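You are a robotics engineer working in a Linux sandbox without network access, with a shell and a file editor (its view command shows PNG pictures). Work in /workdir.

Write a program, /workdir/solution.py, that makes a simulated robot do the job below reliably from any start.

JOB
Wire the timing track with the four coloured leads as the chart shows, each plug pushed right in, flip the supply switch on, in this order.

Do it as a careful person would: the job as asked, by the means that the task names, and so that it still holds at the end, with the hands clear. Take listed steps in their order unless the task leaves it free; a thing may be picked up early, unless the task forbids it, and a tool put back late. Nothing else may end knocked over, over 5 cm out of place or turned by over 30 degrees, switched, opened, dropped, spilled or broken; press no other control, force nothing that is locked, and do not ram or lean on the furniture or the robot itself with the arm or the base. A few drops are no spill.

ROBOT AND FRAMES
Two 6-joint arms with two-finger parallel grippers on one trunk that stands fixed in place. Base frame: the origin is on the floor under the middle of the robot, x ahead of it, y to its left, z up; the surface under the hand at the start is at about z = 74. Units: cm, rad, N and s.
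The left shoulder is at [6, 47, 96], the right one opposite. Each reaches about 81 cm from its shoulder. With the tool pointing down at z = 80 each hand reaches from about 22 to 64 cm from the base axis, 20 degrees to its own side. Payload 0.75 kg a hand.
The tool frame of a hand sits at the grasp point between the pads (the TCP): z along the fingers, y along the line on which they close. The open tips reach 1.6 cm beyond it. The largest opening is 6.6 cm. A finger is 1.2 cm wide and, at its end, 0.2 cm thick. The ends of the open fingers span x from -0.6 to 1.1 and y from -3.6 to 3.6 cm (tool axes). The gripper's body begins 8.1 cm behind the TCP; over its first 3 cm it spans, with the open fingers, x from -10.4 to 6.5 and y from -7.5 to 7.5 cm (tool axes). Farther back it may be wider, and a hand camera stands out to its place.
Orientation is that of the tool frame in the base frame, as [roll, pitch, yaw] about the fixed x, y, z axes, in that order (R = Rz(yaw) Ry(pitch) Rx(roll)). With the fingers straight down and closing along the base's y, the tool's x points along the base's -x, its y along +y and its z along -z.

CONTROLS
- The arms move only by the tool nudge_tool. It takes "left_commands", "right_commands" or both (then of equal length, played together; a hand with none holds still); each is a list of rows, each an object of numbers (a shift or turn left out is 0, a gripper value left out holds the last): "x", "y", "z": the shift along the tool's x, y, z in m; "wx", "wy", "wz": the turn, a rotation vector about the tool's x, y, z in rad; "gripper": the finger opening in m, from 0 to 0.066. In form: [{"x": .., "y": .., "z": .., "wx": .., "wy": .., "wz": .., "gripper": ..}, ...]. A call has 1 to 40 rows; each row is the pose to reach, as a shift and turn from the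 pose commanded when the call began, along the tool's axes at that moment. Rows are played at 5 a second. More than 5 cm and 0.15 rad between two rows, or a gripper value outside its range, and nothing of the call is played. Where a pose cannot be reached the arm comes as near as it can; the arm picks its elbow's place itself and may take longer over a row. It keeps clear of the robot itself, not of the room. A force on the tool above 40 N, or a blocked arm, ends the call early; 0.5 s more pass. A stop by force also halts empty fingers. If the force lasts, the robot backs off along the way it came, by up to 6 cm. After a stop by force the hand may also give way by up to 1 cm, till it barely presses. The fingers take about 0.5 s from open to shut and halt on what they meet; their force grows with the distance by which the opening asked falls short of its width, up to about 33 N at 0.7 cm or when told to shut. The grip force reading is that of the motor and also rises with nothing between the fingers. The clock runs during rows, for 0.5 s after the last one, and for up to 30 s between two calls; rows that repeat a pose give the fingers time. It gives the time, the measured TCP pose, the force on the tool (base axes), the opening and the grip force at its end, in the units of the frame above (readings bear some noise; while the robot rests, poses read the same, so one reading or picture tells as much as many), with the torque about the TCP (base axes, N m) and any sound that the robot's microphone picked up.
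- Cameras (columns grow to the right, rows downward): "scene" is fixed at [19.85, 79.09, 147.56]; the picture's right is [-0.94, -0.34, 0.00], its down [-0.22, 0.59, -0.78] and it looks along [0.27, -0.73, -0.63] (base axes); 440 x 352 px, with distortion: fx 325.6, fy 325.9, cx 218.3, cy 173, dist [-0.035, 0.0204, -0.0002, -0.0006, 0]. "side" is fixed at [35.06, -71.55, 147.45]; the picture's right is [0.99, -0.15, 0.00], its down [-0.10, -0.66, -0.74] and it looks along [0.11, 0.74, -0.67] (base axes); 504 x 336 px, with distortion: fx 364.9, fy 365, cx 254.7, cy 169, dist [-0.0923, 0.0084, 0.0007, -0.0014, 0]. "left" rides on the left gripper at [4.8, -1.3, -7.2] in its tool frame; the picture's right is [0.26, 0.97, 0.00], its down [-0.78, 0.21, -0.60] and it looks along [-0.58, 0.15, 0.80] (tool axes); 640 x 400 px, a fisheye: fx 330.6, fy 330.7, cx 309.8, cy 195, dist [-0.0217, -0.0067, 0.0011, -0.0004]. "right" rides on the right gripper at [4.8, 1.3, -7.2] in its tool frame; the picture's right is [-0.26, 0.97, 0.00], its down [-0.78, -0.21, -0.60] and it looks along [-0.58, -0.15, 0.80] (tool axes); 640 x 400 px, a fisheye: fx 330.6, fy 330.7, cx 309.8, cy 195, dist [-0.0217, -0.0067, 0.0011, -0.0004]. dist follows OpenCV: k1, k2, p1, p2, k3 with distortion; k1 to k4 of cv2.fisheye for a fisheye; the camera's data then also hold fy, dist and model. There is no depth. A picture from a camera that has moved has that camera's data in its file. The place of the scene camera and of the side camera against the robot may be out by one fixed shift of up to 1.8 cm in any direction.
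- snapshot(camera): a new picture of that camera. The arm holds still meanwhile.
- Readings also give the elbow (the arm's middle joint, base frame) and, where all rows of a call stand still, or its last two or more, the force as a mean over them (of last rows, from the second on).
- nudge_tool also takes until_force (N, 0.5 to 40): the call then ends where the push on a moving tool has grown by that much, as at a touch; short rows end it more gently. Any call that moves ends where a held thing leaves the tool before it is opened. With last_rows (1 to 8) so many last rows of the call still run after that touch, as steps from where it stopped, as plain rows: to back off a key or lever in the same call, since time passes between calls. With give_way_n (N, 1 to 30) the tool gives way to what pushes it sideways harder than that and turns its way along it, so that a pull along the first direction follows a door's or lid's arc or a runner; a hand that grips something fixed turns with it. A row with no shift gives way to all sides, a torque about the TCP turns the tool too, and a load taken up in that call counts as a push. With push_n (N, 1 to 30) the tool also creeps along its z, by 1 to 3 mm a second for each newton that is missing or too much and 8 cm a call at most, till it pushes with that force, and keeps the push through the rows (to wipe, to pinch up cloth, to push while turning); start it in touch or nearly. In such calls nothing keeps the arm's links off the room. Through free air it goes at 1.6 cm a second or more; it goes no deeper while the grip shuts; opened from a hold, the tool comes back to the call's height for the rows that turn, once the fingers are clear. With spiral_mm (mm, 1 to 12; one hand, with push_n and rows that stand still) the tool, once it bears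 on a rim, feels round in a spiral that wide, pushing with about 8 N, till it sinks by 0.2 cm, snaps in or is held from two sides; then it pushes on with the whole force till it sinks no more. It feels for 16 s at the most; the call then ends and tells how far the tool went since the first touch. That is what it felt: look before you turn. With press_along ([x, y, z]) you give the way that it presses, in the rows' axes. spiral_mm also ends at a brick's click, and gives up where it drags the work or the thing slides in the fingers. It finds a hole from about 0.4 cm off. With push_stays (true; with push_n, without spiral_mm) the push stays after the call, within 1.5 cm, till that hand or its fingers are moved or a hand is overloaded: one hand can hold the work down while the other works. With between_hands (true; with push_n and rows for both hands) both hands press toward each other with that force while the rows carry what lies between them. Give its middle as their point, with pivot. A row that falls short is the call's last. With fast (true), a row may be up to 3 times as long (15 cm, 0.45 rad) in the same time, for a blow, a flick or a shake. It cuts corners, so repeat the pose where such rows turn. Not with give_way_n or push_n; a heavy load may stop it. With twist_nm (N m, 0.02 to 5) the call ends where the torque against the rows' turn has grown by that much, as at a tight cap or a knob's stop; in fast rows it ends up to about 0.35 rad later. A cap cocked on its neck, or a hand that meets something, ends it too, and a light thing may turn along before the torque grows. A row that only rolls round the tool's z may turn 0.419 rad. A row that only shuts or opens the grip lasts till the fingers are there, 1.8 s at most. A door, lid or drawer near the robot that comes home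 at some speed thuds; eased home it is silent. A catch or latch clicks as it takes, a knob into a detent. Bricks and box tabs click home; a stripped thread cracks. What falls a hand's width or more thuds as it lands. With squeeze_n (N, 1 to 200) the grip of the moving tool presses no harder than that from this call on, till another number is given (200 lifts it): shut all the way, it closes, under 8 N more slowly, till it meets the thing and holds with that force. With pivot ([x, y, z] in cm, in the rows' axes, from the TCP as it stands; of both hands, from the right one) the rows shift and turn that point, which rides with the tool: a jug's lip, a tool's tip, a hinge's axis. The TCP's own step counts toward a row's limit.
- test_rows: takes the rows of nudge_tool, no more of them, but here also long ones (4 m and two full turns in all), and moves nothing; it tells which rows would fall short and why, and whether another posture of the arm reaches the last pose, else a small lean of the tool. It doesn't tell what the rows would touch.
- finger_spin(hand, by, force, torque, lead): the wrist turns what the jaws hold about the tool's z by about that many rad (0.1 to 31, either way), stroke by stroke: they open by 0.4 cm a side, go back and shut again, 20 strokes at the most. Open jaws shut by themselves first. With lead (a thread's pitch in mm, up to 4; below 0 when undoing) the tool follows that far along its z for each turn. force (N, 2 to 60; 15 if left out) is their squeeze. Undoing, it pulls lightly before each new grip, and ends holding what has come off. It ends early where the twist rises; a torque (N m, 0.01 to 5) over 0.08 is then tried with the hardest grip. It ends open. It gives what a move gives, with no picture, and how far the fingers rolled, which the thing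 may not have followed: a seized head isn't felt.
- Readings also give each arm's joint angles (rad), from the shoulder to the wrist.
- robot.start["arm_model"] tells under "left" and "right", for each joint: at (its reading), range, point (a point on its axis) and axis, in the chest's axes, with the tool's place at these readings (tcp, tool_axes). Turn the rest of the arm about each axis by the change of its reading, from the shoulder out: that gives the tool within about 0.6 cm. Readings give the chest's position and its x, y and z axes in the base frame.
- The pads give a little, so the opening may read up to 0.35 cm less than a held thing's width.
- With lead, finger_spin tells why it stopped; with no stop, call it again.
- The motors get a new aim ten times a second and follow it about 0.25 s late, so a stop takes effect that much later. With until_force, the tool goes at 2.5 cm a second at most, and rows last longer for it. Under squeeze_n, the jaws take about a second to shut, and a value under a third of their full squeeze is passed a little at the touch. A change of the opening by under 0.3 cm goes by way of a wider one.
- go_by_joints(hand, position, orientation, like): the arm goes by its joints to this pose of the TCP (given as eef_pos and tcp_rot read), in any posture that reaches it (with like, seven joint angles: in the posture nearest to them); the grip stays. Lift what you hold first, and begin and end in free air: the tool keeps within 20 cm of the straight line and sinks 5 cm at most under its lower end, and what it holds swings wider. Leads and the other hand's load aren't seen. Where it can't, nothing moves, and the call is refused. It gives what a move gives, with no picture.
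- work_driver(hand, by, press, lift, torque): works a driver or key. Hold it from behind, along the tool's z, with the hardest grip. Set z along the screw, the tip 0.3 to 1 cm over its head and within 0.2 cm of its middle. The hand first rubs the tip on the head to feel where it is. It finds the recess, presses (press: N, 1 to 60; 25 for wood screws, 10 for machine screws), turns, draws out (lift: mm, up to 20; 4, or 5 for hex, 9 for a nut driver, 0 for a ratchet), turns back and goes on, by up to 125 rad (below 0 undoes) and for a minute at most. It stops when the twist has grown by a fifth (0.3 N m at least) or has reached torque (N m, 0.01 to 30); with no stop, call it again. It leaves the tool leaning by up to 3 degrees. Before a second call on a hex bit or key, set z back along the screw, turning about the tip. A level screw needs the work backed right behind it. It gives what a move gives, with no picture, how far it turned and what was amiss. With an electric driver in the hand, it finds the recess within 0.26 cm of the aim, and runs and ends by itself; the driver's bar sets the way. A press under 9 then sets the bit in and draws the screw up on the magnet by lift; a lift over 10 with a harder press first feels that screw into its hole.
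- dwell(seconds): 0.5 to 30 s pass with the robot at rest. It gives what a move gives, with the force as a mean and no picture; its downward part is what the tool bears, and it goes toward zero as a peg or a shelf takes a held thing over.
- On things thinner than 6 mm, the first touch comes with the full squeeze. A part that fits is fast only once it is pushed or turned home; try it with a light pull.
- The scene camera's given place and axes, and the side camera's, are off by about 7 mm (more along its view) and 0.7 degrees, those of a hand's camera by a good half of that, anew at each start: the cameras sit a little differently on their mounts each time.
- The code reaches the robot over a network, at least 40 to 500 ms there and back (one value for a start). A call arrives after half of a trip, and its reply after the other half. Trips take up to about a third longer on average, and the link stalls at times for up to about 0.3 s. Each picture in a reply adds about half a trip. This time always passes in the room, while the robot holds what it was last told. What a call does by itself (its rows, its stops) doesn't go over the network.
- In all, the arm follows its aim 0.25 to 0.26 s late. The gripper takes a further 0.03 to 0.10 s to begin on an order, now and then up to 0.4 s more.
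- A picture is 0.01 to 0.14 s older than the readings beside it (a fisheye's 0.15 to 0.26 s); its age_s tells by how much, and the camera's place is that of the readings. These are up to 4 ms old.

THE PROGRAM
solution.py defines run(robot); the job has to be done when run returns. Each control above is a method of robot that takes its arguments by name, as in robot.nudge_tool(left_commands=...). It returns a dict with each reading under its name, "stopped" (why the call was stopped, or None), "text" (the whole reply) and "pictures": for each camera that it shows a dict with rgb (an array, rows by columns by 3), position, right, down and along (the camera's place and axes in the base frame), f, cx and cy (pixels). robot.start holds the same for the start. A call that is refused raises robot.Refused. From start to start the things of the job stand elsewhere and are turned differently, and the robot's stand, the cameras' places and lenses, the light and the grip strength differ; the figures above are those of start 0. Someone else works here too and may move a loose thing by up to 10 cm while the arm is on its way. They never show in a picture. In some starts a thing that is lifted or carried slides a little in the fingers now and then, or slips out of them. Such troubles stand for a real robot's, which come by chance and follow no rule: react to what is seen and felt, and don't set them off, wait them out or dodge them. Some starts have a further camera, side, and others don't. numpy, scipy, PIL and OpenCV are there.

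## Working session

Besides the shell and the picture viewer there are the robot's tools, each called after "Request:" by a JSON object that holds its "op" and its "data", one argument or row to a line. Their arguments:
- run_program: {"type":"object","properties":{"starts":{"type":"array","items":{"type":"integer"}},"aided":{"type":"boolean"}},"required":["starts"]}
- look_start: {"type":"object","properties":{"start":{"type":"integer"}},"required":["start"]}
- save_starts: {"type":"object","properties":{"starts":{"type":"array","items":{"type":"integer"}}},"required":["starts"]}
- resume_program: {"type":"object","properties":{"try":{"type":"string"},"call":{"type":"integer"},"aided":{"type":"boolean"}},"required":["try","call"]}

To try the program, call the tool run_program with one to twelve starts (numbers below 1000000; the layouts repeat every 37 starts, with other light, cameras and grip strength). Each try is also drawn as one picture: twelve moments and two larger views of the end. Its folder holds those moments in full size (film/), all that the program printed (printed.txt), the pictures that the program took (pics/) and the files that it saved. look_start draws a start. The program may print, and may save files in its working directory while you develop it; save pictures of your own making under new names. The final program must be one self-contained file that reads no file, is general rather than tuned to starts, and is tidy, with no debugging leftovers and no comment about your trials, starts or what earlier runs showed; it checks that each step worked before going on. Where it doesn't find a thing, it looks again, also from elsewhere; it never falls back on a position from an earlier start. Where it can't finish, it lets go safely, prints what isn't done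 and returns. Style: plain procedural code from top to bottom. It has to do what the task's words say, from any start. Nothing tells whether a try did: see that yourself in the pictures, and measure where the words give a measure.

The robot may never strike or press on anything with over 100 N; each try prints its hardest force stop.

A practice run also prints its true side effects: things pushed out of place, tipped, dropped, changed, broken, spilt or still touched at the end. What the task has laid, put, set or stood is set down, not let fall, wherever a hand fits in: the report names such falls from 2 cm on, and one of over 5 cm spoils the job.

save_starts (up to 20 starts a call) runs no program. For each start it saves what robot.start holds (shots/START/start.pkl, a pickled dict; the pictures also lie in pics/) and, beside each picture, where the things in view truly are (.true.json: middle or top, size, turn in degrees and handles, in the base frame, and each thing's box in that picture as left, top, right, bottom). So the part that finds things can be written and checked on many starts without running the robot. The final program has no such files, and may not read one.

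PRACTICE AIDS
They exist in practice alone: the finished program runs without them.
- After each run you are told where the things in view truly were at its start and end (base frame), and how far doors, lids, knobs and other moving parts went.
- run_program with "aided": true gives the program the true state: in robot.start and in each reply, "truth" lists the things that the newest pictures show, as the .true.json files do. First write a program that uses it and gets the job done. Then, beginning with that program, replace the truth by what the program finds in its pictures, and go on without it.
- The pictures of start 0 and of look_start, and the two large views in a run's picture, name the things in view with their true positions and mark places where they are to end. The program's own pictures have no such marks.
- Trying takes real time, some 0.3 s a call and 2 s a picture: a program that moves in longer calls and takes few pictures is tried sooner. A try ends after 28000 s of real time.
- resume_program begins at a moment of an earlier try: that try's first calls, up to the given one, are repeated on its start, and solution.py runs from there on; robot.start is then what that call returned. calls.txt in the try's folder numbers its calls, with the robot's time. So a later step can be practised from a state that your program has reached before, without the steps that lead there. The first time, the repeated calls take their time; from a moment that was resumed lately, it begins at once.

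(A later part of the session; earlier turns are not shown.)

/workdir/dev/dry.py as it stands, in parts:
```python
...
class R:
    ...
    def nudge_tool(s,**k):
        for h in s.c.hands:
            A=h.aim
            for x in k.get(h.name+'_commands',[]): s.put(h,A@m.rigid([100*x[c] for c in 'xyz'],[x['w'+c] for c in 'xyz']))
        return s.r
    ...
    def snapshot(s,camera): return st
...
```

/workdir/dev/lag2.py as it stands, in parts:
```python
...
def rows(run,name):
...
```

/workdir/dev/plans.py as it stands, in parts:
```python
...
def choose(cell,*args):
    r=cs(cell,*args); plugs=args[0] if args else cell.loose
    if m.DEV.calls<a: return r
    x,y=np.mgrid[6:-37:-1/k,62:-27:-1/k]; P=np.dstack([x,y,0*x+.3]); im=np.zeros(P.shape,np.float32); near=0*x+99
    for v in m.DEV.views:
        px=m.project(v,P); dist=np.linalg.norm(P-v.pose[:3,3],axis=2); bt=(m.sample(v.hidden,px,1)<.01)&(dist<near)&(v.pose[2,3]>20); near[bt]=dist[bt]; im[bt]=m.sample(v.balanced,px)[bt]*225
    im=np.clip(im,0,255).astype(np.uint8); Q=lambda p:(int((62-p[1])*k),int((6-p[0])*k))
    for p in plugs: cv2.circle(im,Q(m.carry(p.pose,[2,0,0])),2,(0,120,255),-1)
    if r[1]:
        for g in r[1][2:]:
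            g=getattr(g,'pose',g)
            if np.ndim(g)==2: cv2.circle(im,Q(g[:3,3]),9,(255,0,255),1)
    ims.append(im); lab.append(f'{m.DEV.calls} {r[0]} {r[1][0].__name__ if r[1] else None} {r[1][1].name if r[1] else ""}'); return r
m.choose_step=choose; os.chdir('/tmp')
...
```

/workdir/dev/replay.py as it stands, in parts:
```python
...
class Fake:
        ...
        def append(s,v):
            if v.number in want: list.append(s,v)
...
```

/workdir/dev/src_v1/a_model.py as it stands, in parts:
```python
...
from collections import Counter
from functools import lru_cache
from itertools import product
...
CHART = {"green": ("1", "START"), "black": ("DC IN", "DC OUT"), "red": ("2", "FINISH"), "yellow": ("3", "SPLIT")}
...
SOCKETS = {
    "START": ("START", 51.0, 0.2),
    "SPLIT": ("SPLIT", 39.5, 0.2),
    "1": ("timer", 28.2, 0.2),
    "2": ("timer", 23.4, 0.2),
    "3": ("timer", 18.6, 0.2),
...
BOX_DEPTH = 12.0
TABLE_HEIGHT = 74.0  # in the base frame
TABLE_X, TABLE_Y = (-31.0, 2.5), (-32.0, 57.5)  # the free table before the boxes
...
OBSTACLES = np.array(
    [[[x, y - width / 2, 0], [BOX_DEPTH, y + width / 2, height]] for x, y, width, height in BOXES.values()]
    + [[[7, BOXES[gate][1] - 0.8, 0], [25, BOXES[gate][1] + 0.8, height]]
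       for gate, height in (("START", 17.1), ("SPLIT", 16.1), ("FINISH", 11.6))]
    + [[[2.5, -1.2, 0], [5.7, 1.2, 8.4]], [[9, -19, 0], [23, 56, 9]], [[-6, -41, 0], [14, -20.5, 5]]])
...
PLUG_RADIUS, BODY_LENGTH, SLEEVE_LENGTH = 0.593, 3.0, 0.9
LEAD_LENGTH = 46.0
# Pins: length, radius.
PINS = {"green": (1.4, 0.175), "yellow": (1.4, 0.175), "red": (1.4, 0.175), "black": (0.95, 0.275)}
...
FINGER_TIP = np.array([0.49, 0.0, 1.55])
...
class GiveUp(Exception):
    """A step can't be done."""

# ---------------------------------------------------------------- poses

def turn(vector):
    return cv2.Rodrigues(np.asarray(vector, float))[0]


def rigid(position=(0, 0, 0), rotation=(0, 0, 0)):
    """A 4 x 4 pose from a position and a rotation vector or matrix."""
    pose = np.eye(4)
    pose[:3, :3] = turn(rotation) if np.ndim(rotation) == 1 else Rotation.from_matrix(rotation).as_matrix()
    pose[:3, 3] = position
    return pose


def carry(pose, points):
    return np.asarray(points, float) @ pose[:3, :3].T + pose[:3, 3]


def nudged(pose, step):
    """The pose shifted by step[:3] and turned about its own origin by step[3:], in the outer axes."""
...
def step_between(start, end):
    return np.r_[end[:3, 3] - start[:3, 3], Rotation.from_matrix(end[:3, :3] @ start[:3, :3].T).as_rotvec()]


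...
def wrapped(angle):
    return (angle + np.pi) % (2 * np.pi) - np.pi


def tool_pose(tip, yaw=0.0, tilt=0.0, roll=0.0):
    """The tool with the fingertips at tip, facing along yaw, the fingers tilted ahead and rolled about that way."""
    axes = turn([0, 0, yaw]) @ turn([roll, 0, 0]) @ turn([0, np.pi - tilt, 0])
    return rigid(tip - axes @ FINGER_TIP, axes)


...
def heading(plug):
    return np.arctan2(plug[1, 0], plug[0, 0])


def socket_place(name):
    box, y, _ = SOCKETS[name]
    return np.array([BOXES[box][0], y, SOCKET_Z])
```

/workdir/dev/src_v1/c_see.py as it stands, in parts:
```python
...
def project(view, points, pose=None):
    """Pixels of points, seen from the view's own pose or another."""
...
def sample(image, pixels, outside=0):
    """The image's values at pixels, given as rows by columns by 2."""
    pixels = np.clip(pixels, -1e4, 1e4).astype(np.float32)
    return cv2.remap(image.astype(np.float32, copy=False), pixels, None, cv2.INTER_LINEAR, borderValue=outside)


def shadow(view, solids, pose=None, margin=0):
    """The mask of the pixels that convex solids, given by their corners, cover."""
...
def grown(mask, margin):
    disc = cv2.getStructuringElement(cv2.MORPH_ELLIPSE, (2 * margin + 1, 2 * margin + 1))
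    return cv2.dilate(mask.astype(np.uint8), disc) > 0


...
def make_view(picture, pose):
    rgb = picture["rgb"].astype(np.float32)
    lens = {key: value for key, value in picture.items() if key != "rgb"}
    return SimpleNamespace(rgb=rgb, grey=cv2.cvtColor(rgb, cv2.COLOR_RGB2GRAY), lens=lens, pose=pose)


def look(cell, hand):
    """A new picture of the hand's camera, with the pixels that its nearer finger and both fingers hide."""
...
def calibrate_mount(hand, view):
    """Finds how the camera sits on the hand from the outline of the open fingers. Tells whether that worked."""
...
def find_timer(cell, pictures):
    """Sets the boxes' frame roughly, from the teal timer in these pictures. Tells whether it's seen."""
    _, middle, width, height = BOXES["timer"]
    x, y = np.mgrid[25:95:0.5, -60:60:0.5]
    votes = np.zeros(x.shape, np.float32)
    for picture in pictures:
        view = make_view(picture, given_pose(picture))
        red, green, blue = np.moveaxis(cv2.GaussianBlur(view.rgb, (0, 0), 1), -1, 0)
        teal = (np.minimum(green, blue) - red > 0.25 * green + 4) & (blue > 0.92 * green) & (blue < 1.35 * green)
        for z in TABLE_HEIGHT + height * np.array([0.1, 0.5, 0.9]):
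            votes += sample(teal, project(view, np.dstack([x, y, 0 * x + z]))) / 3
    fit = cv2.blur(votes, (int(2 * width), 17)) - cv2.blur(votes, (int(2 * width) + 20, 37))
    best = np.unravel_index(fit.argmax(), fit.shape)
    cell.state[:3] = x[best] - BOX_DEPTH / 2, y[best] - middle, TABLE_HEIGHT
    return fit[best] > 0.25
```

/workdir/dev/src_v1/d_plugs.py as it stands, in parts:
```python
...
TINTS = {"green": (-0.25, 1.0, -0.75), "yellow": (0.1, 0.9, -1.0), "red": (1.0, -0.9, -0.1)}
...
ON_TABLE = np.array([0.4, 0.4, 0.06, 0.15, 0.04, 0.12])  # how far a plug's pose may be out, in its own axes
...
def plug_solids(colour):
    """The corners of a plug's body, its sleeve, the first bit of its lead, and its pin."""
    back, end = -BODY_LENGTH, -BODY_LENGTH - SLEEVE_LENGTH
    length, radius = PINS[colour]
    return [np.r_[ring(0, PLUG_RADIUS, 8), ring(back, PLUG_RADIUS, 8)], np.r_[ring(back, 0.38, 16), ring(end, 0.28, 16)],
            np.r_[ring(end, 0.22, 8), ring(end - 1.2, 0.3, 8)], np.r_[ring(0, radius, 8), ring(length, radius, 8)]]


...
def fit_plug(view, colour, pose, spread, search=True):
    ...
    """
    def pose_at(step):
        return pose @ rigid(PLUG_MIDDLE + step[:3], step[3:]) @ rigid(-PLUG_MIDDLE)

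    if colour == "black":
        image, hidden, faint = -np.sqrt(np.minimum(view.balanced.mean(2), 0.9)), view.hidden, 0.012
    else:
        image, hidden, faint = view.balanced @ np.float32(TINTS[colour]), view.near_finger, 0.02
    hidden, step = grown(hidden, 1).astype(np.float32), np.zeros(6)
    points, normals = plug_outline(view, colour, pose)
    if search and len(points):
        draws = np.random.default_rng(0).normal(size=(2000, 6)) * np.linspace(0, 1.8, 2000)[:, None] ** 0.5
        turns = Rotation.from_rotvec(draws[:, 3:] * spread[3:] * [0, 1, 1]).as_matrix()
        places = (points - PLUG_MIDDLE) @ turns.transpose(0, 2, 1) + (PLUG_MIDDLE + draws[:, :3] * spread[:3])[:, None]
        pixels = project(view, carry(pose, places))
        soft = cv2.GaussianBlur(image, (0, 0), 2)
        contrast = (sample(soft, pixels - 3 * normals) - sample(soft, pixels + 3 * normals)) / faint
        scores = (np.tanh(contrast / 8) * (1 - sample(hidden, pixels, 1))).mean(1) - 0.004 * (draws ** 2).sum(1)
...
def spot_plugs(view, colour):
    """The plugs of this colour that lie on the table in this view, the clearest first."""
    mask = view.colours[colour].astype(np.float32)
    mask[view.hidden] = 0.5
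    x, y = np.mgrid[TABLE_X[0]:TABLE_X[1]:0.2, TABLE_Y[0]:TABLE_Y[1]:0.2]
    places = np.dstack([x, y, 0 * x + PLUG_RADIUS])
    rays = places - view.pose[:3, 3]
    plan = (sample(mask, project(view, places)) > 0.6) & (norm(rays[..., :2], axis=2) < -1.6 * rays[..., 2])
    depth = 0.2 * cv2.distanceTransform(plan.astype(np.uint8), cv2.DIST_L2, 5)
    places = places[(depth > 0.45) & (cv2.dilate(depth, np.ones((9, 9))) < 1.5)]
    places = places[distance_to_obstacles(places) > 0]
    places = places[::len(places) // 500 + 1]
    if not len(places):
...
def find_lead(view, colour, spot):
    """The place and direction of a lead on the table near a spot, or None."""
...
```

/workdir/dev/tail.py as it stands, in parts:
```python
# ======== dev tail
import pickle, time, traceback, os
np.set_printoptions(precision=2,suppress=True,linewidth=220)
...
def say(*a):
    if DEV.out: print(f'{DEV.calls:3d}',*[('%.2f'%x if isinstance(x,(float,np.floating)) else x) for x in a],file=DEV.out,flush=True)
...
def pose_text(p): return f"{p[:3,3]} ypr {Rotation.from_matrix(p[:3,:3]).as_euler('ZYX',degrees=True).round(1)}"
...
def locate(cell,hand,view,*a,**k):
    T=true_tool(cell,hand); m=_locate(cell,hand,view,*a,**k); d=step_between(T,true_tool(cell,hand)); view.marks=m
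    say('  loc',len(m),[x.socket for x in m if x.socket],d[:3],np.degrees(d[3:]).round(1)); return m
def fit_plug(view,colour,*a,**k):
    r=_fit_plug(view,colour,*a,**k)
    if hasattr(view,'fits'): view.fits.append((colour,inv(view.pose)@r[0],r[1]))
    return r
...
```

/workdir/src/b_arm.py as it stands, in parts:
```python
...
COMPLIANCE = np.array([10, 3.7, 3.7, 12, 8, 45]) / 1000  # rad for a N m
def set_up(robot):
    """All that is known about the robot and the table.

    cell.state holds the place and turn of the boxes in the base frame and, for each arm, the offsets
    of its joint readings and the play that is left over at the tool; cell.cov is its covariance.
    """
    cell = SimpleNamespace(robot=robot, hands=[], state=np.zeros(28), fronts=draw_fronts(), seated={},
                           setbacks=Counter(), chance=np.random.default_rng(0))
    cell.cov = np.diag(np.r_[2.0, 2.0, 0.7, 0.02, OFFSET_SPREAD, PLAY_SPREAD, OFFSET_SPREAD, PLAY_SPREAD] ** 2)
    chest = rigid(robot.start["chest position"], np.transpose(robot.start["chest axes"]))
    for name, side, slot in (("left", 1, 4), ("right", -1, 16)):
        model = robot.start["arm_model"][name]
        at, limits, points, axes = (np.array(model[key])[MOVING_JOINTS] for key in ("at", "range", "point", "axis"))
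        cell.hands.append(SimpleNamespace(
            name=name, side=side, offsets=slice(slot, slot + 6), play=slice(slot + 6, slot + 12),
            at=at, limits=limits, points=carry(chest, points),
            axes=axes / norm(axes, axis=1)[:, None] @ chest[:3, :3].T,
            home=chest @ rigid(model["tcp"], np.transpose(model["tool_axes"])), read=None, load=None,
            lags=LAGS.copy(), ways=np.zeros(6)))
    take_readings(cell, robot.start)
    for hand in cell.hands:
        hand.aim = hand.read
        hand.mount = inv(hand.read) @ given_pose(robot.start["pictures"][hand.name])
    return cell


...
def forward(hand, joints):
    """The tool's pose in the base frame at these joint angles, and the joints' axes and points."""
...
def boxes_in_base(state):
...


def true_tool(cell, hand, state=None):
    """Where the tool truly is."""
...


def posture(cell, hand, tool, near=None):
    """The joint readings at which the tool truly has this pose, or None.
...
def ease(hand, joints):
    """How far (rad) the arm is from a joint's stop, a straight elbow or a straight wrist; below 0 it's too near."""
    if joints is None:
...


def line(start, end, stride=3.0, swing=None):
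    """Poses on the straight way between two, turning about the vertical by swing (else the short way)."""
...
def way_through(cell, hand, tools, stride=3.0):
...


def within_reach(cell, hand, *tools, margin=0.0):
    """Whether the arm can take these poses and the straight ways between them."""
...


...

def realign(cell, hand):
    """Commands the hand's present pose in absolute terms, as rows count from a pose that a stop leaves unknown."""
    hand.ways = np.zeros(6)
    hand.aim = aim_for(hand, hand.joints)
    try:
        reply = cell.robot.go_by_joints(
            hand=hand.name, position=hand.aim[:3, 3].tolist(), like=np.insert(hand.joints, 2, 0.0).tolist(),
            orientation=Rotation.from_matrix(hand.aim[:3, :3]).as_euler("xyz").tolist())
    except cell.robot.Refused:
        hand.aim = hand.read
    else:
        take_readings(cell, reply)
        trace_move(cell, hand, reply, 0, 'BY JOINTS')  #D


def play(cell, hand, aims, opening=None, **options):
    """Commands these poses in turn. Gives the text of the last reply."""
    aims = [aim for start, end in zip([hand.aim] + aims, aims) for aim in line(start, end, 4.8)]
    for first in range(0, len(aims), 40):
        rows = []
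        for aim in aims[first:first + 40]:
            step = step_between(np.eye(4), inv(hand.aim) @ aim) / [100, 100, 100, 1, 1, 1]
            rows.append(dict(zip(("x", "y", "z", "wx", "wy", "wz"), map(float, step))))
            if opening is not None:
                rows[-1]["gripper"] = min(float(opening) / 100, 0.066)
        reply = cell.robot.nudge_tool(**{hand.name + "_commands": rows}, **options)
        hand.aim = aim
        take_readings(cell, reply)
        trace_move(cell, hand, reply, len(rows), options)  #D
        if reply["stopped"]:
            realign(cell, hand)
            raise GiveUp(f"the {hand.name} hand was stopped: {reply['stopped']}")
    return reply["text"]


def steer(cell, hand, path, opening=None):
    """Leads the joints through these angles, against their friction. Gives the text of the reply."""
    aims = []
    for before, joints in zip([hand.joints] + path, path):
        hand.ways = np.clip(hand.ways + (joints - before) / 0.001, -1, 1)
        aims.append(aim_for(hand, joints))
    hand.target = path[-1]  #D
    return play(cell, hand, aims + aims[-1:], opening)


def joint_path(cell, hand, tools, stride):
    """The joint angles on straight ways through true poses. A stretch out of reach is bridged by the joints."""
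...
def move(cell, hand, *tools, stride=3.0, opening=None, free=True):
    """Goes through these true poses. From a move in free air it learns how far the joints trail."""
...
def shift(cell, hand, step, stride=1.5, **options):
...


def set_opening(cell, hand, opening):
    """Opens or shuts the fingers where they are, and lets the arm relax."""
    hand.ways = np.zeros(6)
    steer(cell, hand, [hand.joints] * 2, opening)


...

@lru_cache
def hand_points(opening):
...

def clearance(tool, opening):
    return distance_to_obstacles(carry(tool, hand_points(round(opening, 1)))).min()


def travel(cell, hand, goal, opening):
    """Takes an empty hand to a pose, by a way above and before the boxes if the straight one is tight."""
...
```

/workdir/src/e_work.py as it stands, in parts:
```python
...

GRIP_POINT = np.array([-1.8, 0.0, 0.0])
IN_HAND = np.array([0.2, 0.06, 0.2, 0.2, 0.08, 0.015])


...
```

```bash
cd /workdir && python3 - <<'E'
import re
s=open('src/b_arm.py').read()
s=s.replace('''def play(cell, hand, aims, opening=None, **options):
    """Commands these poses in turn. Gives the text of the last reply."""''','''def play(cell, hand, aims, opening, wait):
    """Commands these poses in turn, and the opening after a wait of some rows. Gives the last reply's text."""''')
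s=s.replace('''            if opening is not None:
                rows[-1]["gripper"] = min(float(opening) / 100, 0.066)
        reply = cell.robot.nudge_tool(**{hand.name + "_commands": rows}, **options)
''','''            if opening is not None and len(rows) > wait:
                rows[-1]["gripper"] = min(float(opening) / 100, 0.066)
        try:
            reply = cell.robot.nudge_tool(**{hand.name + "_commands": rows})
        except cell.robot.Refused as reason:
            raise GiveUp(f"a move was refused: {reason}") from reason
''').replace("len(rows), options)","len(rows), '')")
s=s.replace("def steer(cell, hand, path, opening=None):","def steer(cell, hand, path, opening=None, wait=0):").replace("aims + aims[-1:], opening)","aims + aims[-1:], opening, wait)")
s=s.replace('''            realign(cell, hand)
            raise GiveUp(f"the {hand.name} hand was''','''            cell.stops += 1
            realign(cell, hand)
            raise GiveUp(f"the {hand.name} hand was''')
s=s.replace("setbacks=Counter(),","tries=Counter(), stops=0,")
a=s.index('def set_opening'); b=s.index('@lru_cache')
s=s[:a]+'''def push(cell, hand, goal, force):
    """Goes slowly to a pose, leaning into the way so that the fingertips would bear on it with this force (N)."""
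    path = joint_path(cell, hand, [goal], 0.2)
    pose, axes, points = forward(hand, path[-1])
    torques = np.cross(axes, carry(pose, FINGER_TIP) - points) @ boxes_in_base(cell.state)[:3, :3] @ force / 100
    path += path[-1:] * max(4 - len(path), 0)
    return steer(cell, hand, [joints + COMPLIANCE * torques * (index + 1) / len(path)
                              for index, joints in enumerate(path)])


def set_opening(cell, hand, opening):
    """Lets the arm relax where it is, then opens or shuts the fingers."""
    hand.ways = np.zeros(6)
    steer(cell, hand, [hand.joints] * 4, opening, wait=2)


def distance_to_obstacles(points, seated=()):
    """How far points are from what stands on the table and from the plugs in these sockets."""
    plug = np.array([[-BODY_LENGTH - SLEEVE_LENGTH, -PLUG_RADIUS, -PLUG_RADIUS], [0, PLUG_RADIUS, PLUG_RADIUS]])
    boxes, points = np.array([*OBSTACLES, *(plug + socket_place(socket) for socket in seated)]), points[:, None]
    return norm(np.maximum(np.maximum(boxes[:, 0] - points, points - boxes[:, 1]), 0), axis=2).min(1)


'''+s[b:]
s=s.replace('''def clearance(tool, opening):
    return distance_to_obstacles(carry(tool, hand_points(round(opening, 1)))).min()''','''def clearance(cell, tool, opening):
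    return distance_to_obstacles(carry(tool, hand_points(round(opening, 1))), cell.seated).min()''')
s=re.sub(r'clearance\((start|goal|tool),',r'clearance(cell, \1,',s)
open('src/b_arm.py','w').write(s)

s=open('src/d_plugs.py').read()
s=s.replace('''    hidden, step = grown(hidden, 1).astype(np.float32), np.zeros(6)
''','''    others = np.any([view.colours[name] for name in TINTS if name != colour], axis=0)
    hidden, step = grown(hidden | grown(others, 1), 1).astype(np.float32), np.zeros(6)
''')
s=s.replace('''    mask[view.hidden] = 0.5
''','''    mask[np.any([view.hidden] + [view.colours[name] for name in CHART if name != colour], axis=0)] = 0.5
''')
open('src/d_plugs.py','w').write(s)
E
cat > src/e_look.py <<'E'
# ---------------------------------------------------------------- looking around

WIDE, NARROW = 6.6, 2.7  # openings of the fingers
TILT = 0.35  # of the fingers, ahead from the vertical
PLAN_STEP = 0.2  # cm between the points of the plan of the table
# From where each hand reads the print at first: x, y and z of the fingertips, and the way it faces.
LOOKOUTS = {
    "left": [(-13, 27, 10, -0.26), (-10, 36, 7, 0.3), (-15, 33, 12, -0.4), (-13, 24, 11, 0.0), (-12, 42, 10, 0.0)],
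    "right": [(-13, 2, 10, 0.26), (-10, 3, 7, 0.7), (-15, 6, 12, 0.5), (-13, -3, 11, 0.4), (-12, 9, 10, 0.3)],
}


def park(cell, hand, inward=0.26):
    """Raises the open hand over its own side of the table, out of the other one's way."""
    tool = tool_pose(np.array([36, hand.side * 34, TABLE_HEIGHT + 29]), -hand.side * inward)
    travel(cell, hand, inv(boxes_in_base(cell.state)) @ tool, WIDE)


def get_bearings(cell):
    """Finds how the cameras sit on the hands, and where the boxes are for either arm."""
    pictures = cell.robot.start["pictures"]
    for hand in cell.hands:
        hand.calibrated = calibrate_mount(hand, make_view(pictures[hand.name], None))
        realign(cell, hand)
    for inward in (0.26, 0.6, 0.0, 0.26):
        found = find_timer(cell, pictures.values())
        for hand in cell.hands:
            park(cell, hand, inward)
        if found:
            break
        pictures = {name: cell.robot.snapshot(camera=name)["pictures"][name] for name in pictures}
    else:
        raise GiveUp("the timer isn't to be seen")
    for hand in cell.hands:
        calibrate_arm(cell, hand)
        park(cell, hand)


def calibrate_arm(cell, hand):
    """Looks at the print until two views in a row bear each other out."""
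    before, agreeing = (cell.state.copy(), cell.cov.copy()), 0
    for *tip, yaw in LOOKOUTS[hand.name] * 2:
        travel(cell, hand, tool_pose(np.array(tip), yaw, TILT), WIDE)
        view = look(cell, hand)
        hand.calibrated = hand.calibrated or calibrate_mount(hand, view)
        agreeing = agreeing + 1 if hand.calibrated and len(locate(cell, hand, view)) >= 6 else 0
        if agreeing == 2:
            return
        if not agreeing:
            cell.state[:], cell.cov[:] = before
    raise GiveUp(f"the {hand.name} camera doesn't find the boxes")


def seated_shadow(cell, view):
    return shadow(view, [part + socket_place(socket) for socket, colour in cell.seated.items()
                         for part in plug_solids(colour)[:3]], margin=2)


def look_at_boxes(cell, hand):
    view = look(cell, hand)
    view.marks = locate(cell, hand, view, seated_shadow(cell, view))
    return view


def look_at_table(cell, hand):
    """A view in which neither the boxes nor the plugs in them count as leads."""
    view = look_at_boxes(cell, hand)
    near = [box for box in OBSTACLES if (box.mean(0) - view.pose[:3, 3]) @ view.pose[:3, 2] > 0]
    view.colours["black"] &= ~shadow(view, [np.array(list(product(*box.T))) for box in near])
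    for socket, colour in cell.seated.items():
        view.colours[colour] &= ~shadow(view, [plug_solids(colour)[0] + socket_place(socket)], margin=4)
    return view


def survey(cell, aside):
    """Looks over the table with both hands. Draws a plan of each colour, and gives the loose plugs, clearest first."""
    x, y = np.mgrid[TABLE_X[0]:TABLE_X[1]:PLAN_STEP, TABLE_Y[0]:TABLE_Y[1]:PLAN_STEP]
    places = np.dstack([x, y, 0 * x + 0.3])
    cell.plan, nearest, plugs = {colour: np.zeros(x.shape, np.float32) for colour in CHART}, 0 * x + 99, []
    for hand in sorted(cell.hands, key=lambda hand: hand.read[2, 3]):
        for ahead, tilt in ((-16.5, 0.03), (-26, -0.07)):
            tip = np.array([ahead, 16 + hand.side * (18 + aside), 32])
            travel(cell, hand, tool_pose(tip, -hand.side * (0.26 + 0.02 * aside), tilt), WIDE)
            view = look_at_table(cell, hand)
            pixels, distance = project(view, places), norm(places - view.pose[:3, 3], axis=2)
            better = (sample(grown(view.hidden, 2), pixels, 1) < 0.01) & (distance < nearest)
            nearest[better] = distance[better]
            for colour, sockets in CHART.items():
                cell.plan[colour][better] = sample(view.colours[colour], pixels)[better]
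                if set(sockets) - set(cell.seated):
                    plugs += spot_plugs(view, colour)
    cell.plan["black"] = cv2.morphologyEx(cell.plan["black"], cv2.MORPH_TOPHAT, np.ones((11, 11)))
    kept = []
    for plug in sorted(plugs, key=lambda plug: -plug.clarity):
        if all(other.colour != plug.colour or norm(other.pose[:3, 3] - plug.pose[:3, 3]) > 4 for other in kept):
            kept.append(plug)
            say('plug', plug.colour, pose_text(plug.pose), plug.clarity, 'crowd', plug_crowding(cell, plug))  #D
    return kept


def on_plan(plan, points):
    return sample(plan, (points[..., 1::-1] - [TABLE_Y[0], TABLE_X[0]]) / PLAN_STEP)


def crowding(cell, colour, spot, length=1.0, width=1.7):
    """How much of the room about a spot on a lead is taken by other leads, or by its own turns."""
    along, across = np.mgrid[-length:length:11j, -width:width:21j]
    points = carry(spot, np.dstack([along, across, 0 * along]))
    return np.max([on_plan(plan, points) * ((name != colour) | (abs(across) > 1.2))
                   for name, plan in cell.plan.items()], axis=0).mean()


def plug_crowding(cell, plug):
    """How much is in the way of the fingers at a plug, or would be lifted by its nose."""
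    return max(crowding(cell, plug.colour, plug.pose @ rigid(GRIP_POINT)),
               0.3 * crowding(cell, plug.colour, plug.pose @ rigid([0.3, 0, 0]), 1.1, 1.2))


def follow_lead(cell, colour, spot):
    """Spots along a lead, a cm apart, back from the given one and as far as the lead can be made out."""
    plan = cv2.GaussianBlur(cell.plan[colour], (0, 0), 1)
    spots, unseen = [rigid([*spot[:2, 3], 0.2], [0, 0, heading(spot)])], 0
    bends = np.linspace(-0.6, 0.6, 25)
    ways = -np.c_[np.cos(bends), np.sin(bends), 0 * bends]
    while len(spots) < LEAD_LENGTH and unseen < 3:
        scores = on_plan(plan, carry(spots[-1], ways[:, None] * np.linspace(0.5, 2, 7)[:, None])).mean(1)
        best = (scores - 0.2 * abs(bends)).argmax()
        unseen = unseen + 1 if scores[best] < 0.15 else 0
        spots.append(spots[-1] @ rigid(ways[best], [0, 0, bends[best]]))
    return spots[:len(spots) - unseen]


def lost_end(cell, colour, known):
    """Where a lead passes out of sight, on the longest stretch that leads away from its known end; or None."""
    seeds = np.argwhere(cell.plan[colour] > 0.6) * PLAN_STEP + [TABLE_X[0], TABLE_Y[0]]
    seeds = seeds[(seeds[:, 0] > TABLE_X[0] + 3) & (seeds[:, 0] < -3) & (seeds[:, 1] < TABLE_Y[1] - 3)]
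    longest = []
    for x, y in cell.chance.permutation(seeds)[:25]:
        end = follow_lead(cell, colour, rigid([x, y, 0], [0, 0, cell.chance.uniform(0, 2 * np.pi)]))[-1]
        longest = max(longest, follow_lead(cell, colour, end @ ABOUT_TURN), key=len)
    if len(longest) < 8:
        return None
    return max(longest[0], longest[-1] @ ABOUT_TURN, key=lambda end: norm(end[:3, 3] - known))


E
cat > src/f_work.py <<'E'
# ---------------------------------------------------------------- picking up and laying down

CARRY_HEIGHT = 5.1  # of the fingertips: just clear of the leads that are plugged in
IN_HAND = np.array([0.2, 0.06, 0.2, 0.2, 0.08, 0.015])


def grip_pose(spot, tilt, roll=0.0, height=0.0):
    """The tool with the fingertips astride a spot, at this height over the table."""
    height += 0.54 * abs(np.sin(tilt)) + NARROW / 2 * abs(np.sin(roll))
    return tool_pose(np.r_[spot[:2, 3], height], heading(spot), tilt, roll)


def hover_pose(spot, tilt, roll=0.0):
    return grip_pose(spot, tilt, roll) @ rigid([0.8, 0, -7])


def can_grip(cell, hand, spot, tilt, roll=0.0, margin=0.0):
    return all(clearance(cell, tool, NARROW) > 0.7 and ease(hand, posture(cell, hand, tool)) > margin
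               for tool in (grip_pose(spot, tilt, roll), hover_pose(spot, tilt, roll)))


def touch_down(cell, hand, tool):
    """Lowers the hand to a pose on the table, and on until it no longer follows."""
    for depth in np.arange(0.25, 1.3, 0.25):
        move(cell, hand, nudged(tool, [0, 0, -depth]), stride=0.6, free=False)
        if true_tool(cell, hand)[2, 3] - tool[2, 3] + depth > 0.27:
            return


def reach_down(cell, hand, spot, tilt, roll, find):
    """Sets the open fingertips on the table astride a spot, which find(view, spot, close) sights anew on the way."""
    def sight(close):
        found = find(look_at_table(cell, hand), spot, close)
        if found is None or clearance(cell, grip_pose(found, tilt, roll), NARROW) < 0.3:
            raise GiveUp("the lead doesn't lie as it did")
        say('sight', pose_text(found))  #D
        return found

    travel(cell, hand, hover_pose(spot, tilt, roll), NARROW)
    spot = sight(False)
    for _ in range(2):
        move(cell, hand, grip_pose(spot, tilt, roll, 1.8), stride=2.0)
        spot = sight(True)
        touch_down(cell, hand, grip_pose(spot, tilt, roll))
        spot = sight(True)
        miss = carry(inv(spot) @ true_tool(cell, hand), FINGER_TIP)
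        say('miss', miss)  #D
        if abs(miss[0]) < 0.6 and abs(miss[1]) < 0.7 and miss[2] < 0.2 + 2 * abs(roll):
            return spot
        shift(cell, hand, [0, 0, 3])
    raise GiveUp("the fingers don't come down astride the lead")


def take_hold(cell, hand, colour, pose, widths):
    """Shuts the fingers on what lies between them at this pose, and checks its width."""
    tool = true_tool(cell, hand)
    hand.load = SimpleNamespace(colour=colour, pose=inv(tool) @ pose, origin=tool, widths=widths)
    set_opening(cell, hand, 0)
    check_hold(hand)


def check_hold(hand):
    if not hand.load.widths[0] < hand.width < hand.load.widths[1]:
        raise GiveUp(f"the {hand.name} fingers don't hold just what they should")


def pick(cell, hand, plug, tilt):
    """Grips a plug on the table from behind."""
    def find(view, spot, close):
        pose = spot @ rigid(-GRIP_POINT)
        if close:
            pose, match = fit_plug(view, plug.colour, pose, ON_TABLE * [1, 1, 3, 1, 1, 1])
            say('match', match)  #D
            return pose @ rigid(GRIP_POINT) if match > 0.5 else None
        return next((other.pose @ rigid(GRIP_POINT) for other in spot_plugs(view, plug.colour)
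                     if norm(step_between(pose, other.pose) * [1, 1, 1, 0, 0, 5]) < 3), None)

    spot = reach_down(cell, hand, plug.pose @ rigid(GRIP_POINT), tilt, 0.0, find)
    take_hold(cell, hand, plug.colour, spot @ rigid(-GRIP_POINT), (0.9, 1.33))


def carrying_way(start, goal, height=CARRY_HEIGHT):
    """The poses by which a hand carries a lead: up, then low along the boxes, to above its goal."""
    first, last = carry(start, FINGER_TIP), carry(goal, FINGER_TIP)
    raised, above = nudged(start, [0, 0, height - first[2]]), nudged(goal, [0, 0, height - last[2]])
    return [raised, nudged(raised, [np.clip(first[0], -20, -10) - first[0], 0.15 * (last[1] - first[1]), 0]),
            nudged(above, [min(-10 - last[0], 0), 0, 0]), above]


def lay_down(cell, hand, tool):
    """Sets down what the hand holds, with the tool at this pose."""
    if norm(step_between(true_tool(cell, hand), tool)) > 1:
        move(cell, hand, *carrying_way(true_tool(cell, hand), tool), nudged(tool, [0, 0, 1.5]))
        touch_down(cell, hand, tool)
    let_go(cell, hand)


def let_go(cell, hand):
    """Opens the fingers and lifts them off."""
    hand.load = None
    set_opening(cell, hand, max(hand.width, NARROW))
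    if true_tool(cell, hand)[2, 3] < 7:
        shift(cell, hand, -6 * true_tool(cell, hand)[:3, 2])


def recover(cell, hand):
    """After a step that failed: lays back what the hand still holds, or at least sets it down, and lifts it off."""
    tool = true_tool(cell, hand)
    tip = carry(tool, FINGER_TIP)
    if hand.load and hand.width > 0.12:
        for goal in (hand.load.origin, nudged(tool, [min(-9 - tip[0], 0), 0, 0.3 - tip[2]])):
            with suppress(GiveUp):
                return lay_down(cell, hand, goal)
    with suppress(GiveUp):
        let_go(cell, hand)


def hand_over(cell, hand, plug, tilt, spot):
    """Lays a plug where the other hand can take it."""
    pick(cell, hand, plug, tilt)
    lay_down(cell, hand, grip_pose(spot, tilt))


def pull_clear(cell, hand, colour, spot, tilt, roll, goal):
    """Takes a lead at a spot and draws it along the table, so that its plug comes to lie free."""
    spot = reach_down(cell, hand, spot, tilt, roll, lambda view, near, close: find_lead(view, colour, near))
    take_hold(cell, hand, colour, spot, (0.12, 0.5))
    start = true_tool(cell, hand)
    move(cell, hand, nudged(start, [0, 0, 3]), grip_pose(goal, tilt, 0, 3), grip_pose(goal, tilt, 0, 0.5), stride=2.0)
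    let_go(cell, hand)


# ---------------------------------------------------------------- plugging in

IN_SOCKET = np.array([0.5, 0.03, 0.03, 0.2, 0.03, 0.02])


def socket_pose(socket, tilt, roll, back=0.0):
    """The tool when the plug that it holds is this far from home."""
    tip = socket_place(socket) + turn([roll, 0, 0]) @ (GRIP_POINT - [back, 0, 0.45])
    return tool_pose(tip, 0.0, tilt, roll)


def roll_for(cell, hand, socket, tilt):
    """The least roll toward its own side with which a hand reaches a socket, or None."""
    for roll in -hand.side * np.radians([0, 8, 16, 24, 32]):
        tools = [socket_pose(socket, tilt, roll, back) for back in (-1.5, 0, 5)]
        if clearance(cell, tools[1], NARROW) > 0.7 and within_reach(cell, hand, *tools, margin=0.02):
            return roll
    return None


def load_pose(cell, hand):
    return true_tool(cell, hand) @ hand.load.pose


def pin_depth(cell, hand, socket):
    return carry(load_pose(cell, hand), [PINS[hand.load.colour][0], 0, 0])[0] - socket_place(socket)[0]


def look_at_load(cell, hand):
    """Sees how the plug sits in the fingers, and where the hand is before the boxes. Tells whether it saw the plug."""
    check_hold(hand)
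    view, load, tool = look(cell, hand), hand.load, true_tool(cell, hand)
    roll, pitch = np.arctan2(-load.pose[1, 2], load.pose[1, 1]), np.arctan2(-load.pose[2, 0], load.pose[0, 0])
    between_pads = rigid(carry(load.pose, GRIP_POINT) * [1, 0, 1], [0, pitch, 0]) @ rigid(-GRIP_POINT, [roll, 0, 0])
    pose, match = fit_plug(view, load.colour, tool @ between_pads, IN_HAND)
    if match < 0.7:
        slid, _ = fit_plug(view, load.colour, tool @ between_pads, IN_HAND * [2.5, 1, 2, 1, 2.5, 1])
        slid, better = fit_plug(view, load.colour, slid, IN_HAND)
        pose, match = (slid, better) if better > match + 0.1 else (pose, match)
    if match > 0.5:
        load.pose = inv(tool) @ pose
    covered = shadow(view, [carry(tool @ load.pose, part) for part in plug_solids(load.colour)], margin=2)
    locate(cell, hand, view, covered | seated_shadow(cell, view))
    say('load', pose_text(rigid(rotation=[0, np.pi, 0]) @ load.pose), match, 'at', pose_text(load_pose(cell, hand)))  #D
    return match > 0.5


def aligned_pose(cell, hand, socket, depth):
    """The tool when its plug points straight into the socket, with the pin's tip this deep."""
    axes = load_pose(cell, hand)[:3, :3]
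    home = rigid(socket_place(socket), turn(np.cross(axes[:, 0], [1, 0, 0])) @ axes) @ inv(hand.load.pose)
    if clearance(cell, home, NARROW) < 0.2 or ease(hand, posture(cell, hand, home)) < -0.03:
        raise GiveUp("the plug sits badly in the fingers")
    return nudged(home, [depth - PINS[hand.load.colour][0], 0, 0])


def try_socket(cell, hand, socket, offset):
    """Feels for the socket's mouth with the pin, and pushes the plug home. Tells whether it snapped in."""
    length = PINS[hand.load.colour][0]
    heard = move(cell, hand, *(nudged(aligned_pose(cell, hand, socket, depth), offset) for depth in (-0.6, 0.55)),
                 stride=0.2, free=False)
    say('tip err', carry(load_pose(cell, hand), [length, 0, 0]) - socket_place(socket))  #D
    for force in (5, 9, 13):
        if "snap" not in heard and pin_depth(cell, hand, socket) > 0.28:
            heard = push(cell, hand, aligned_pose(cell, hand, socket, length + 0.1), np.array([force, 0, 0]))
            say('pushed', carry(load_pose(cell, hand), [length, 0, 0]) - socket_place(socket))  #D
    say('RESULT', socket, hand.name, "snap" in heard)  #D
    return "snap" in heard


def seat(cell, hand, socket):
    """Brings the plug that the hand holds before a socket home, and lets go of it."""
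    for attempt in range(7):
        move(cell, hand, aligned_pose(cell, hand, socket, -1.1), stride=0.6)
        if not look_at_load(cell, hand) and attempt > 2:
            break
        if try_socket(cell, hand, socket, np.r_[0, cell.chance.normal(0, 0.015 * attempt, 2)]):
            cell.seated[socket] = hand.load.colour
            return let_go(cell, hand)
        if pin_depth(cell, hand, socket) > 0.28:
            shift(cell, hand, [-pin_depth(cell, hand, socket) - 2, 0, 0], 0.5, free=False)
    raise GiveUp(f"the plug doesn't go into {socket}")


def plug_in(cell, hand, plug, tilt, socket, roll):
    """Takes a plug from the table and pushes it home in a socket."""
    pick(cell, hand, plug, tilt)
    move(cell, hand, *carrying_way(true_tool(cell, hand), socket_pose(socket, tilt, roll, 4.0)))
    if not look_at_load(cell, hand):
        shift(cell, hand, [-2, 0, 0])
        if not look_at_load(cell, hand):
            raise GiveUp("the plug has shifted in the fingers")
    seat(cell, hand, socket)
    gap_at(look_at_boxes(cell, hand), socket, plug.colour)  #D


def gap_at(view, socket, colour):
    """How far a plug stands out of its socket in this view; None if none is seen there."""
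    pose, match = fit_plug(view, colour, rigid(socket_place(socket)), IN_SOCKET)
    say('gap', socket, socket_place(socket)[0] - pose[0, 3], match)  #D
    return socket_place(socket)[0] - pose[0, 3] if match > 0.5 else None


E
cat > src/g_plan.py <<'E'
# ---------------------------------------------------------------- choosing the next step

TILTS = np.radians([20, 26, 14, 33])


def slack(cell, colour, places, used=0.0):
    """How much of a lead that is plugged in at one end is to spare with a point of it at these places."""
    for socket in CHART[colour]:
        if socket in cell.seated:
            tail = socket_place(socket) - [BODY_LENGTH + SLEEVE_LENGTH, 0, 0]
            return LEAD_LENGTH - used - norm(places - tail, axis=-1)
    return LEAD_LENGTH + 0 * places[..., 0]


def can_carry(cell, hand, start, goal):
    way = [start, *carrying_way(start, goal), goal]
    return (within_reach(cell, hand, *way)
            and all(clearance(cell, tool, 2 * PLUG_RADIUS) > 0.5 for tool in way_through(cell, hand, way)))


def plan_plugging(cell, socket, plug):
    """The step that takes a plug straight to its socket, or None."""
    spot, steps = plug.pose @ rigid(GRIP_POINT), []
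    for hand, tilt in product(cell.hands, TILTS):
        roll = roll_for(cell, hand, socket, tilt) if can_grip(cell, hand, spot, tilt) else None
        if roll is not None and can_carry(cell, hand, grip_pose(spot, tilt), socket_pose(socket, tilt, roll, 4)):
            steps.append((abs(roll) + 2 * abs(tilt - TILT), (plug_in, hand, plug, tilt, socket, roll)))
    return min(steps, key=lambda step: step[0])[1] if steps else None


def plan_handing_over(cell, socket, plug):
    """The step that lays a plug on a free spot from which it can be taken to its socket, or None."""
    start = plug.pose @ rigid(GRIP_POINT)
    givers = [(hand, tilt) for tilt, hand in product([*TILTS, 0.0, -0.25], cell.hands)
              if can_grip(cell, hand, start, tilt)]
    takers = [(hand, tilt) for tilt, hand in product(TILTS[:2], cell.hands)
              if roll_for(cell, hand, socket, tilt) is not None]
    spots = [rigid([x, y - cell.state[1], 0], [0, 0, yaw])
             for x, y, yaw in product(range(-23, -9, 2), range(-8, 9, 2), np.radians(range(-75, 76, 25)))]

    def cost(spot):
        return (25 * crowding(cell, plug.colour, spot, 3.0, 3.0) + 0.03 * norm((spot - start)[:2, 3])
                - 0.03 * spot[0, 3] + 0.5 * abs(wrapped(heading(spot) - heading(start))) + 0.1 * cell.chance.random())

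    for spot in sorted(spots, key=cost) if givers else []:
        if (slack(cell, plug.colour, carry(spot, [-3, 0, 0])) > 3 and norm((spot - start)[:2, 3]) > 3
                and any(can_grip(cell, hand, spot, tilt, margin=0.06) for hand, tilt in takers)):
            for hand, tilt in givers[:2]:
                if can_grip(cell, hand, spot, tilt) and can_carry(cell, hand, grip_pose(start, tilt), grip_pose(spot, tilt)):
                    return hand_over, hand, plug, tilt, spot
    return None


def plan_pulling(cell, socket, plug):
    """The step that draws a plug by its lead to where there's room around it, or None."""
    taken = np.max([plan for colour, plan in cell.plan.items() if colour != plug.colour], axis=0) > 0.5
    room = PLAN_STEP * cv2.distanceTransform((~taken).astype(np.uint8), cv2.DIST_L2, 5)
    start, options = carry(plug.pose, GRIP_POINT) * [1, 1, 0], []
    ways = np.array([[x, y, 0] for x, y in product(range(-20, 21, 2), repeat=2)])
    spots = follow_lead(cell, plug.colour, plug.pose @ rigid([-BODY_LENGTH - SLEEVE_LENGTH, 0, 0]))
    for length, spot in list(enumerate(spots))[3:30]:
        if crowding(cell, plug.colour, spot) > 0.02:
            continue
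        goals, trailing = spot[:3, 3] + ways, start + 0 * ways
        for part in np.linspace(0.1, 1, 10):
            lead = spot[:3, 3] + part * ways - trailing
            trailing = trailing + lead * np.maximum(1 - (length + 2) / (norm(lead, axis=1) + 1e-6), 0)[:, None]
        costs = (0.03 * norm(ways, axis=1) + 0.04 * length + 0.02 * abs(trailing[:, 1] - SOCKETS[socket][1])
                 - 0.5 * np.minimum(on_plan(room, trailing[None])[0], 4)
                 - 0.5 * np.minimum(distance_to_obstacles(trailing, cell.seated), 7)
                 + np.maximum(lead[:, 0] / (norm(lead, axis=1) + 1e-6), 0) + 0.2 * cell.chance.random(len(ways)))
        good = ((goals[:, 0] > TABLE_X[0] + 4) & (goals[:, 0] < -7) & (goals[:, 1] < TABLE_Y[1] - 5)
                & (norm(trailing - start, axis=1) > 4) & (slack(cell, plug.colour, goals, length) > 3))
        options += [(costs[index], spot, goals[index]) for index in np.argsort(costs) if good[index]][:6]
    for _, spot, place in sorted(options, key=lambda option: option[0]):
        for roll, tilt, turned, hand in product((0.0, 0.25, -0.25), (0.1, 0.3), (spot, spot @ ABOUT_TURN), cell.hands):
            goal = rigid(place, turned[:3, :3])
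            ends = grip_pose(turned, tilt, roll, 3), grip_pose(goal, tilt, 0, 3)
            if (can_grip(cell, hand, turned, tilt, roll) and can_grip(cell, hand, goal, tilt)
                    and within_reach(cell, hand, *ends) and all(clearance(cell, tool, 0.4) > 0.5 for tool in line(*ends))):
                return pull_clear, hand, plug.colour, turned, tilt, roll, goal
    return None


def order_of_work(plugs):
    """The sockets in an order in which no lead is laid over plugs that are still to be taken.

    The two leads nearest to the boxes go first, their outer ends before those on the timer.
    """
    near, far = np.split(np.array(sorted(CHART, key=lambda colour: -np.mean(
        [plug.pose[0, 3] for plug in plugs if plug.colour == colour][:2] or [0]))), 2)
    return ([CHART[colour][end] for end in (1, 0) for colour in near]
            + [CHART[colour][end] for colour in far for end in (1, 0)])


def choose_step(cell, plugs, order):
    """The next step, as a function with its hand and further arguments, or None. What has failed comes later."""
    options = []
    for colour, sockets in CHART.items():
        empty = [socket for socket in sockets if socket not in cell.seated]
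        loose = [plug for plug in plugs if plug.colour == colour][:len(empty)]
        middle = np.mean([SOCKETS[socket][1] for socket in sockets])
        for socket in empty if loose else []:
            plug = max(loose, key=lambda plug: plug.pose[1, 3] * (SOCKETS[socket][1] - middle))
            doubt, crowded = 3 * (len(empty) - len(loose)), 1.5 * (plug_crowding(cell, plug) > 0.03)
            options += [(doubt + crowded, plan_plugging, socket, plug), (doubt + 0.2, plan_pulling, socket, plug),
                        (doubt + crowded + 0.1, plan_handing_over, socket, plug)]
        if empty:
            known = [socket_place(socket) for socket in sockets if socket not in empty] + [plug.pose[:3, 3] for plug in loose]
            end = lost_end(cell, colour, known[0] if known else np.zeros(3))
            if end is not None:
                unseen = SimpleNamespace(colour=colour, pose=end @ rigid([BODY_LENGTH + SLEEVE_LENGTH, 0, 0]))
                options.append((0.5 if len(loose) < len(empty) else 4, plan_pulling, empty[0], unseen))

    def cost(option):
        extra, planner, socket, _ = option
        return extra + 0.3 * order.index(socket) + 0.6 * max(cell.tries[socket, planner] - 1, 0)

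    for _, planner, socket, plug in sorted(options, key=cost):
        step = planner(cell, socket, plug)
        if step:
            cell.tries[socket, planner] += 1
            say('STEP', socket, step[0].__name__, step[1].name, *[pose_text(a) if np.ndim(a) == 2 else a for a in step[3:]])  #D
            return step
    return None


def wire(cell):
    """Plugs in all that is still loose, with a new look at the table before each step."""
    fruitless, order = 0, None
    while len(cell.seated) < len(SOCKETS):
        if fruitless > 4 or cell.stops > 10 or sum(cell.tries.values()) > 50:
            raise GiveUp("a plug can't be found, reached or pushed in")
        if sum(cell.tries.values()) > 20: raise GiveUp("dev limit")  #D
        fruitless += 1
        try:
            plugs = survey(cell, 3 * (fruitless - 1))
            order = order or order_of_work(plugs)
            step = choose_step(cell, plugs, order)
            if step:
                fruitless, (action, hand, *arguments) = 0, step
                park(cell, cell.hands[hand.side > 0])
                action(cell, hand, *arguments)
        except GiveUp:
            say('SETBACK', sys.exc_info()[1])  #D
            recover(cell, min(cell.hands, key=lambda hand: hand.read[2, 3]))


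E
cat > src/h_switch.py <<'E'
# ---------------------------------------------------------------- the switch

SWITCH = np.array([4.1, 0.0, 7.9])


def switch_on(cell):
    hand = cell.hands[1]
    travel(cell, hand, tool_pose(SWITCH + [-4, 0, 5], 0, TILT), WIDE)
    look_at_boxes(cell, hand)
    move(cell, hand, tool_pose(SWITCH + [-0.7, 0, 2], 0, TILT), opening=0)
    look(cell, hand)
    for depth in np.arange(-0.6, 1.0, 0.3):
        if "click" in move(cell, hand, tool_pose(SWITCH + [-0.7, 0, -depth], 0, TILT), stride=0.3, free=False):
            break
    shift(cell, hand, [0, 0, 3])
    travel(cell, hand, tool_pose(SWITCH + [-4, 0, 5], 0, TILT), WIDE)
    look_at_boxes(cell, hand)


def run(robot):
    cell = set_up(robot)
    try:
        get_bearings(cell)
        wire(cell)
        park(cell, cell.hands[0])
        switch_on(cell)
    except GiveUp as reason:
        print("Not done:", reason, sorted(set(SOCKETS) - set(cell.seated)))
    for hand in sorted(cell.hands, key=lambda hand: hand.read[2, 3]):
        with suppress(GiveUp):
            park(cell, hand)
E
rm src/e_work.py src/f_plan.py; python3 - <<'E'
s=open('/workdir/src/a_model.py').read()
s=s.replace("from functools","from contextlib import suppress\nfrom functools")
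s=s.replace('''LEAD_LENGTH = 46.0
''','''GRIP_POINT = np.array([-1.8, 0.0, 0.0])
LEAD_LENGTH = 46.0
''').replace('''# ---------------------------------------------------------------- poses

''','''# ---------------------------------------------------------------- poses

ABOUT_TURN = np.diag([-1.0, -1.0, 1.0, 1.0])


''')
open('/workdir/src/a_model.py','w').write(s)
s=open('/workdir/src/c_see.py').read()
s=s.replace('''    cell.state[:3] = x[best] - BOX_DEPTH / 2, y[best] - middle, TABLE_HEIGHT
    return fit[best] > 0.25
''','''    if fit[best] > 0.25:
        cell.state[:3] = x[best] - BOX_DEPTH / 2, y[best] - middle, TABLE_HEIGHT
    return fit[best] > 0.25
''')
open('/workdir/src/c_see.py','w').write(s.rstrip()+'\n\n\n')
s=open('/workdir/dev/tail.py').read().replace("traceback, os","traceback, os, sys"); open('/workdir/dev/tail.py','w').write(s)
s=open('/workdir/dev/plans.py').read().replace("if r[1]:","if r:").replace("r[1][2:]","r[2:]").replace("""{r[0]} {r[1][0].__name__ if r[1] else None} {r[1][1].name if r[1] else ""}""","""{r[0].__name__ if r else None} {r[1].name if r else ""}"""); open('/workdir/dev/plans.py','w').write(s)
E
dev/build.sh; python3 -m pyflakes solution.py 2>&1 | head; python3 dev/dry.py; tail -3 /tmp/trace.txt | cut -c1-200
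```

```text
python3.13: No module named pyflakes
Not done: the left camera doesn't find the boxes ['1', '2', '3', 'DC IN', 'DC OUT', 'FINISH', 'SPLIT', 'START']
 46   mv r 2 tip [-19.32 -24.09  29.4 ] yaw 15 err [ 0.16 -0.09  0.41] F [-0.  0.  0.] w 6.60   
 46 END real 3 cpu 4 sim 0.00
 46 state [ 55.5 -10.   74.    0. ] [0. 0. 0. 0. 0. 0.] [0. 0. 0. 0. 0. 0.] [ 4.7  -1.64 -7.27] [ 4.66  1.09 -7.34]
```

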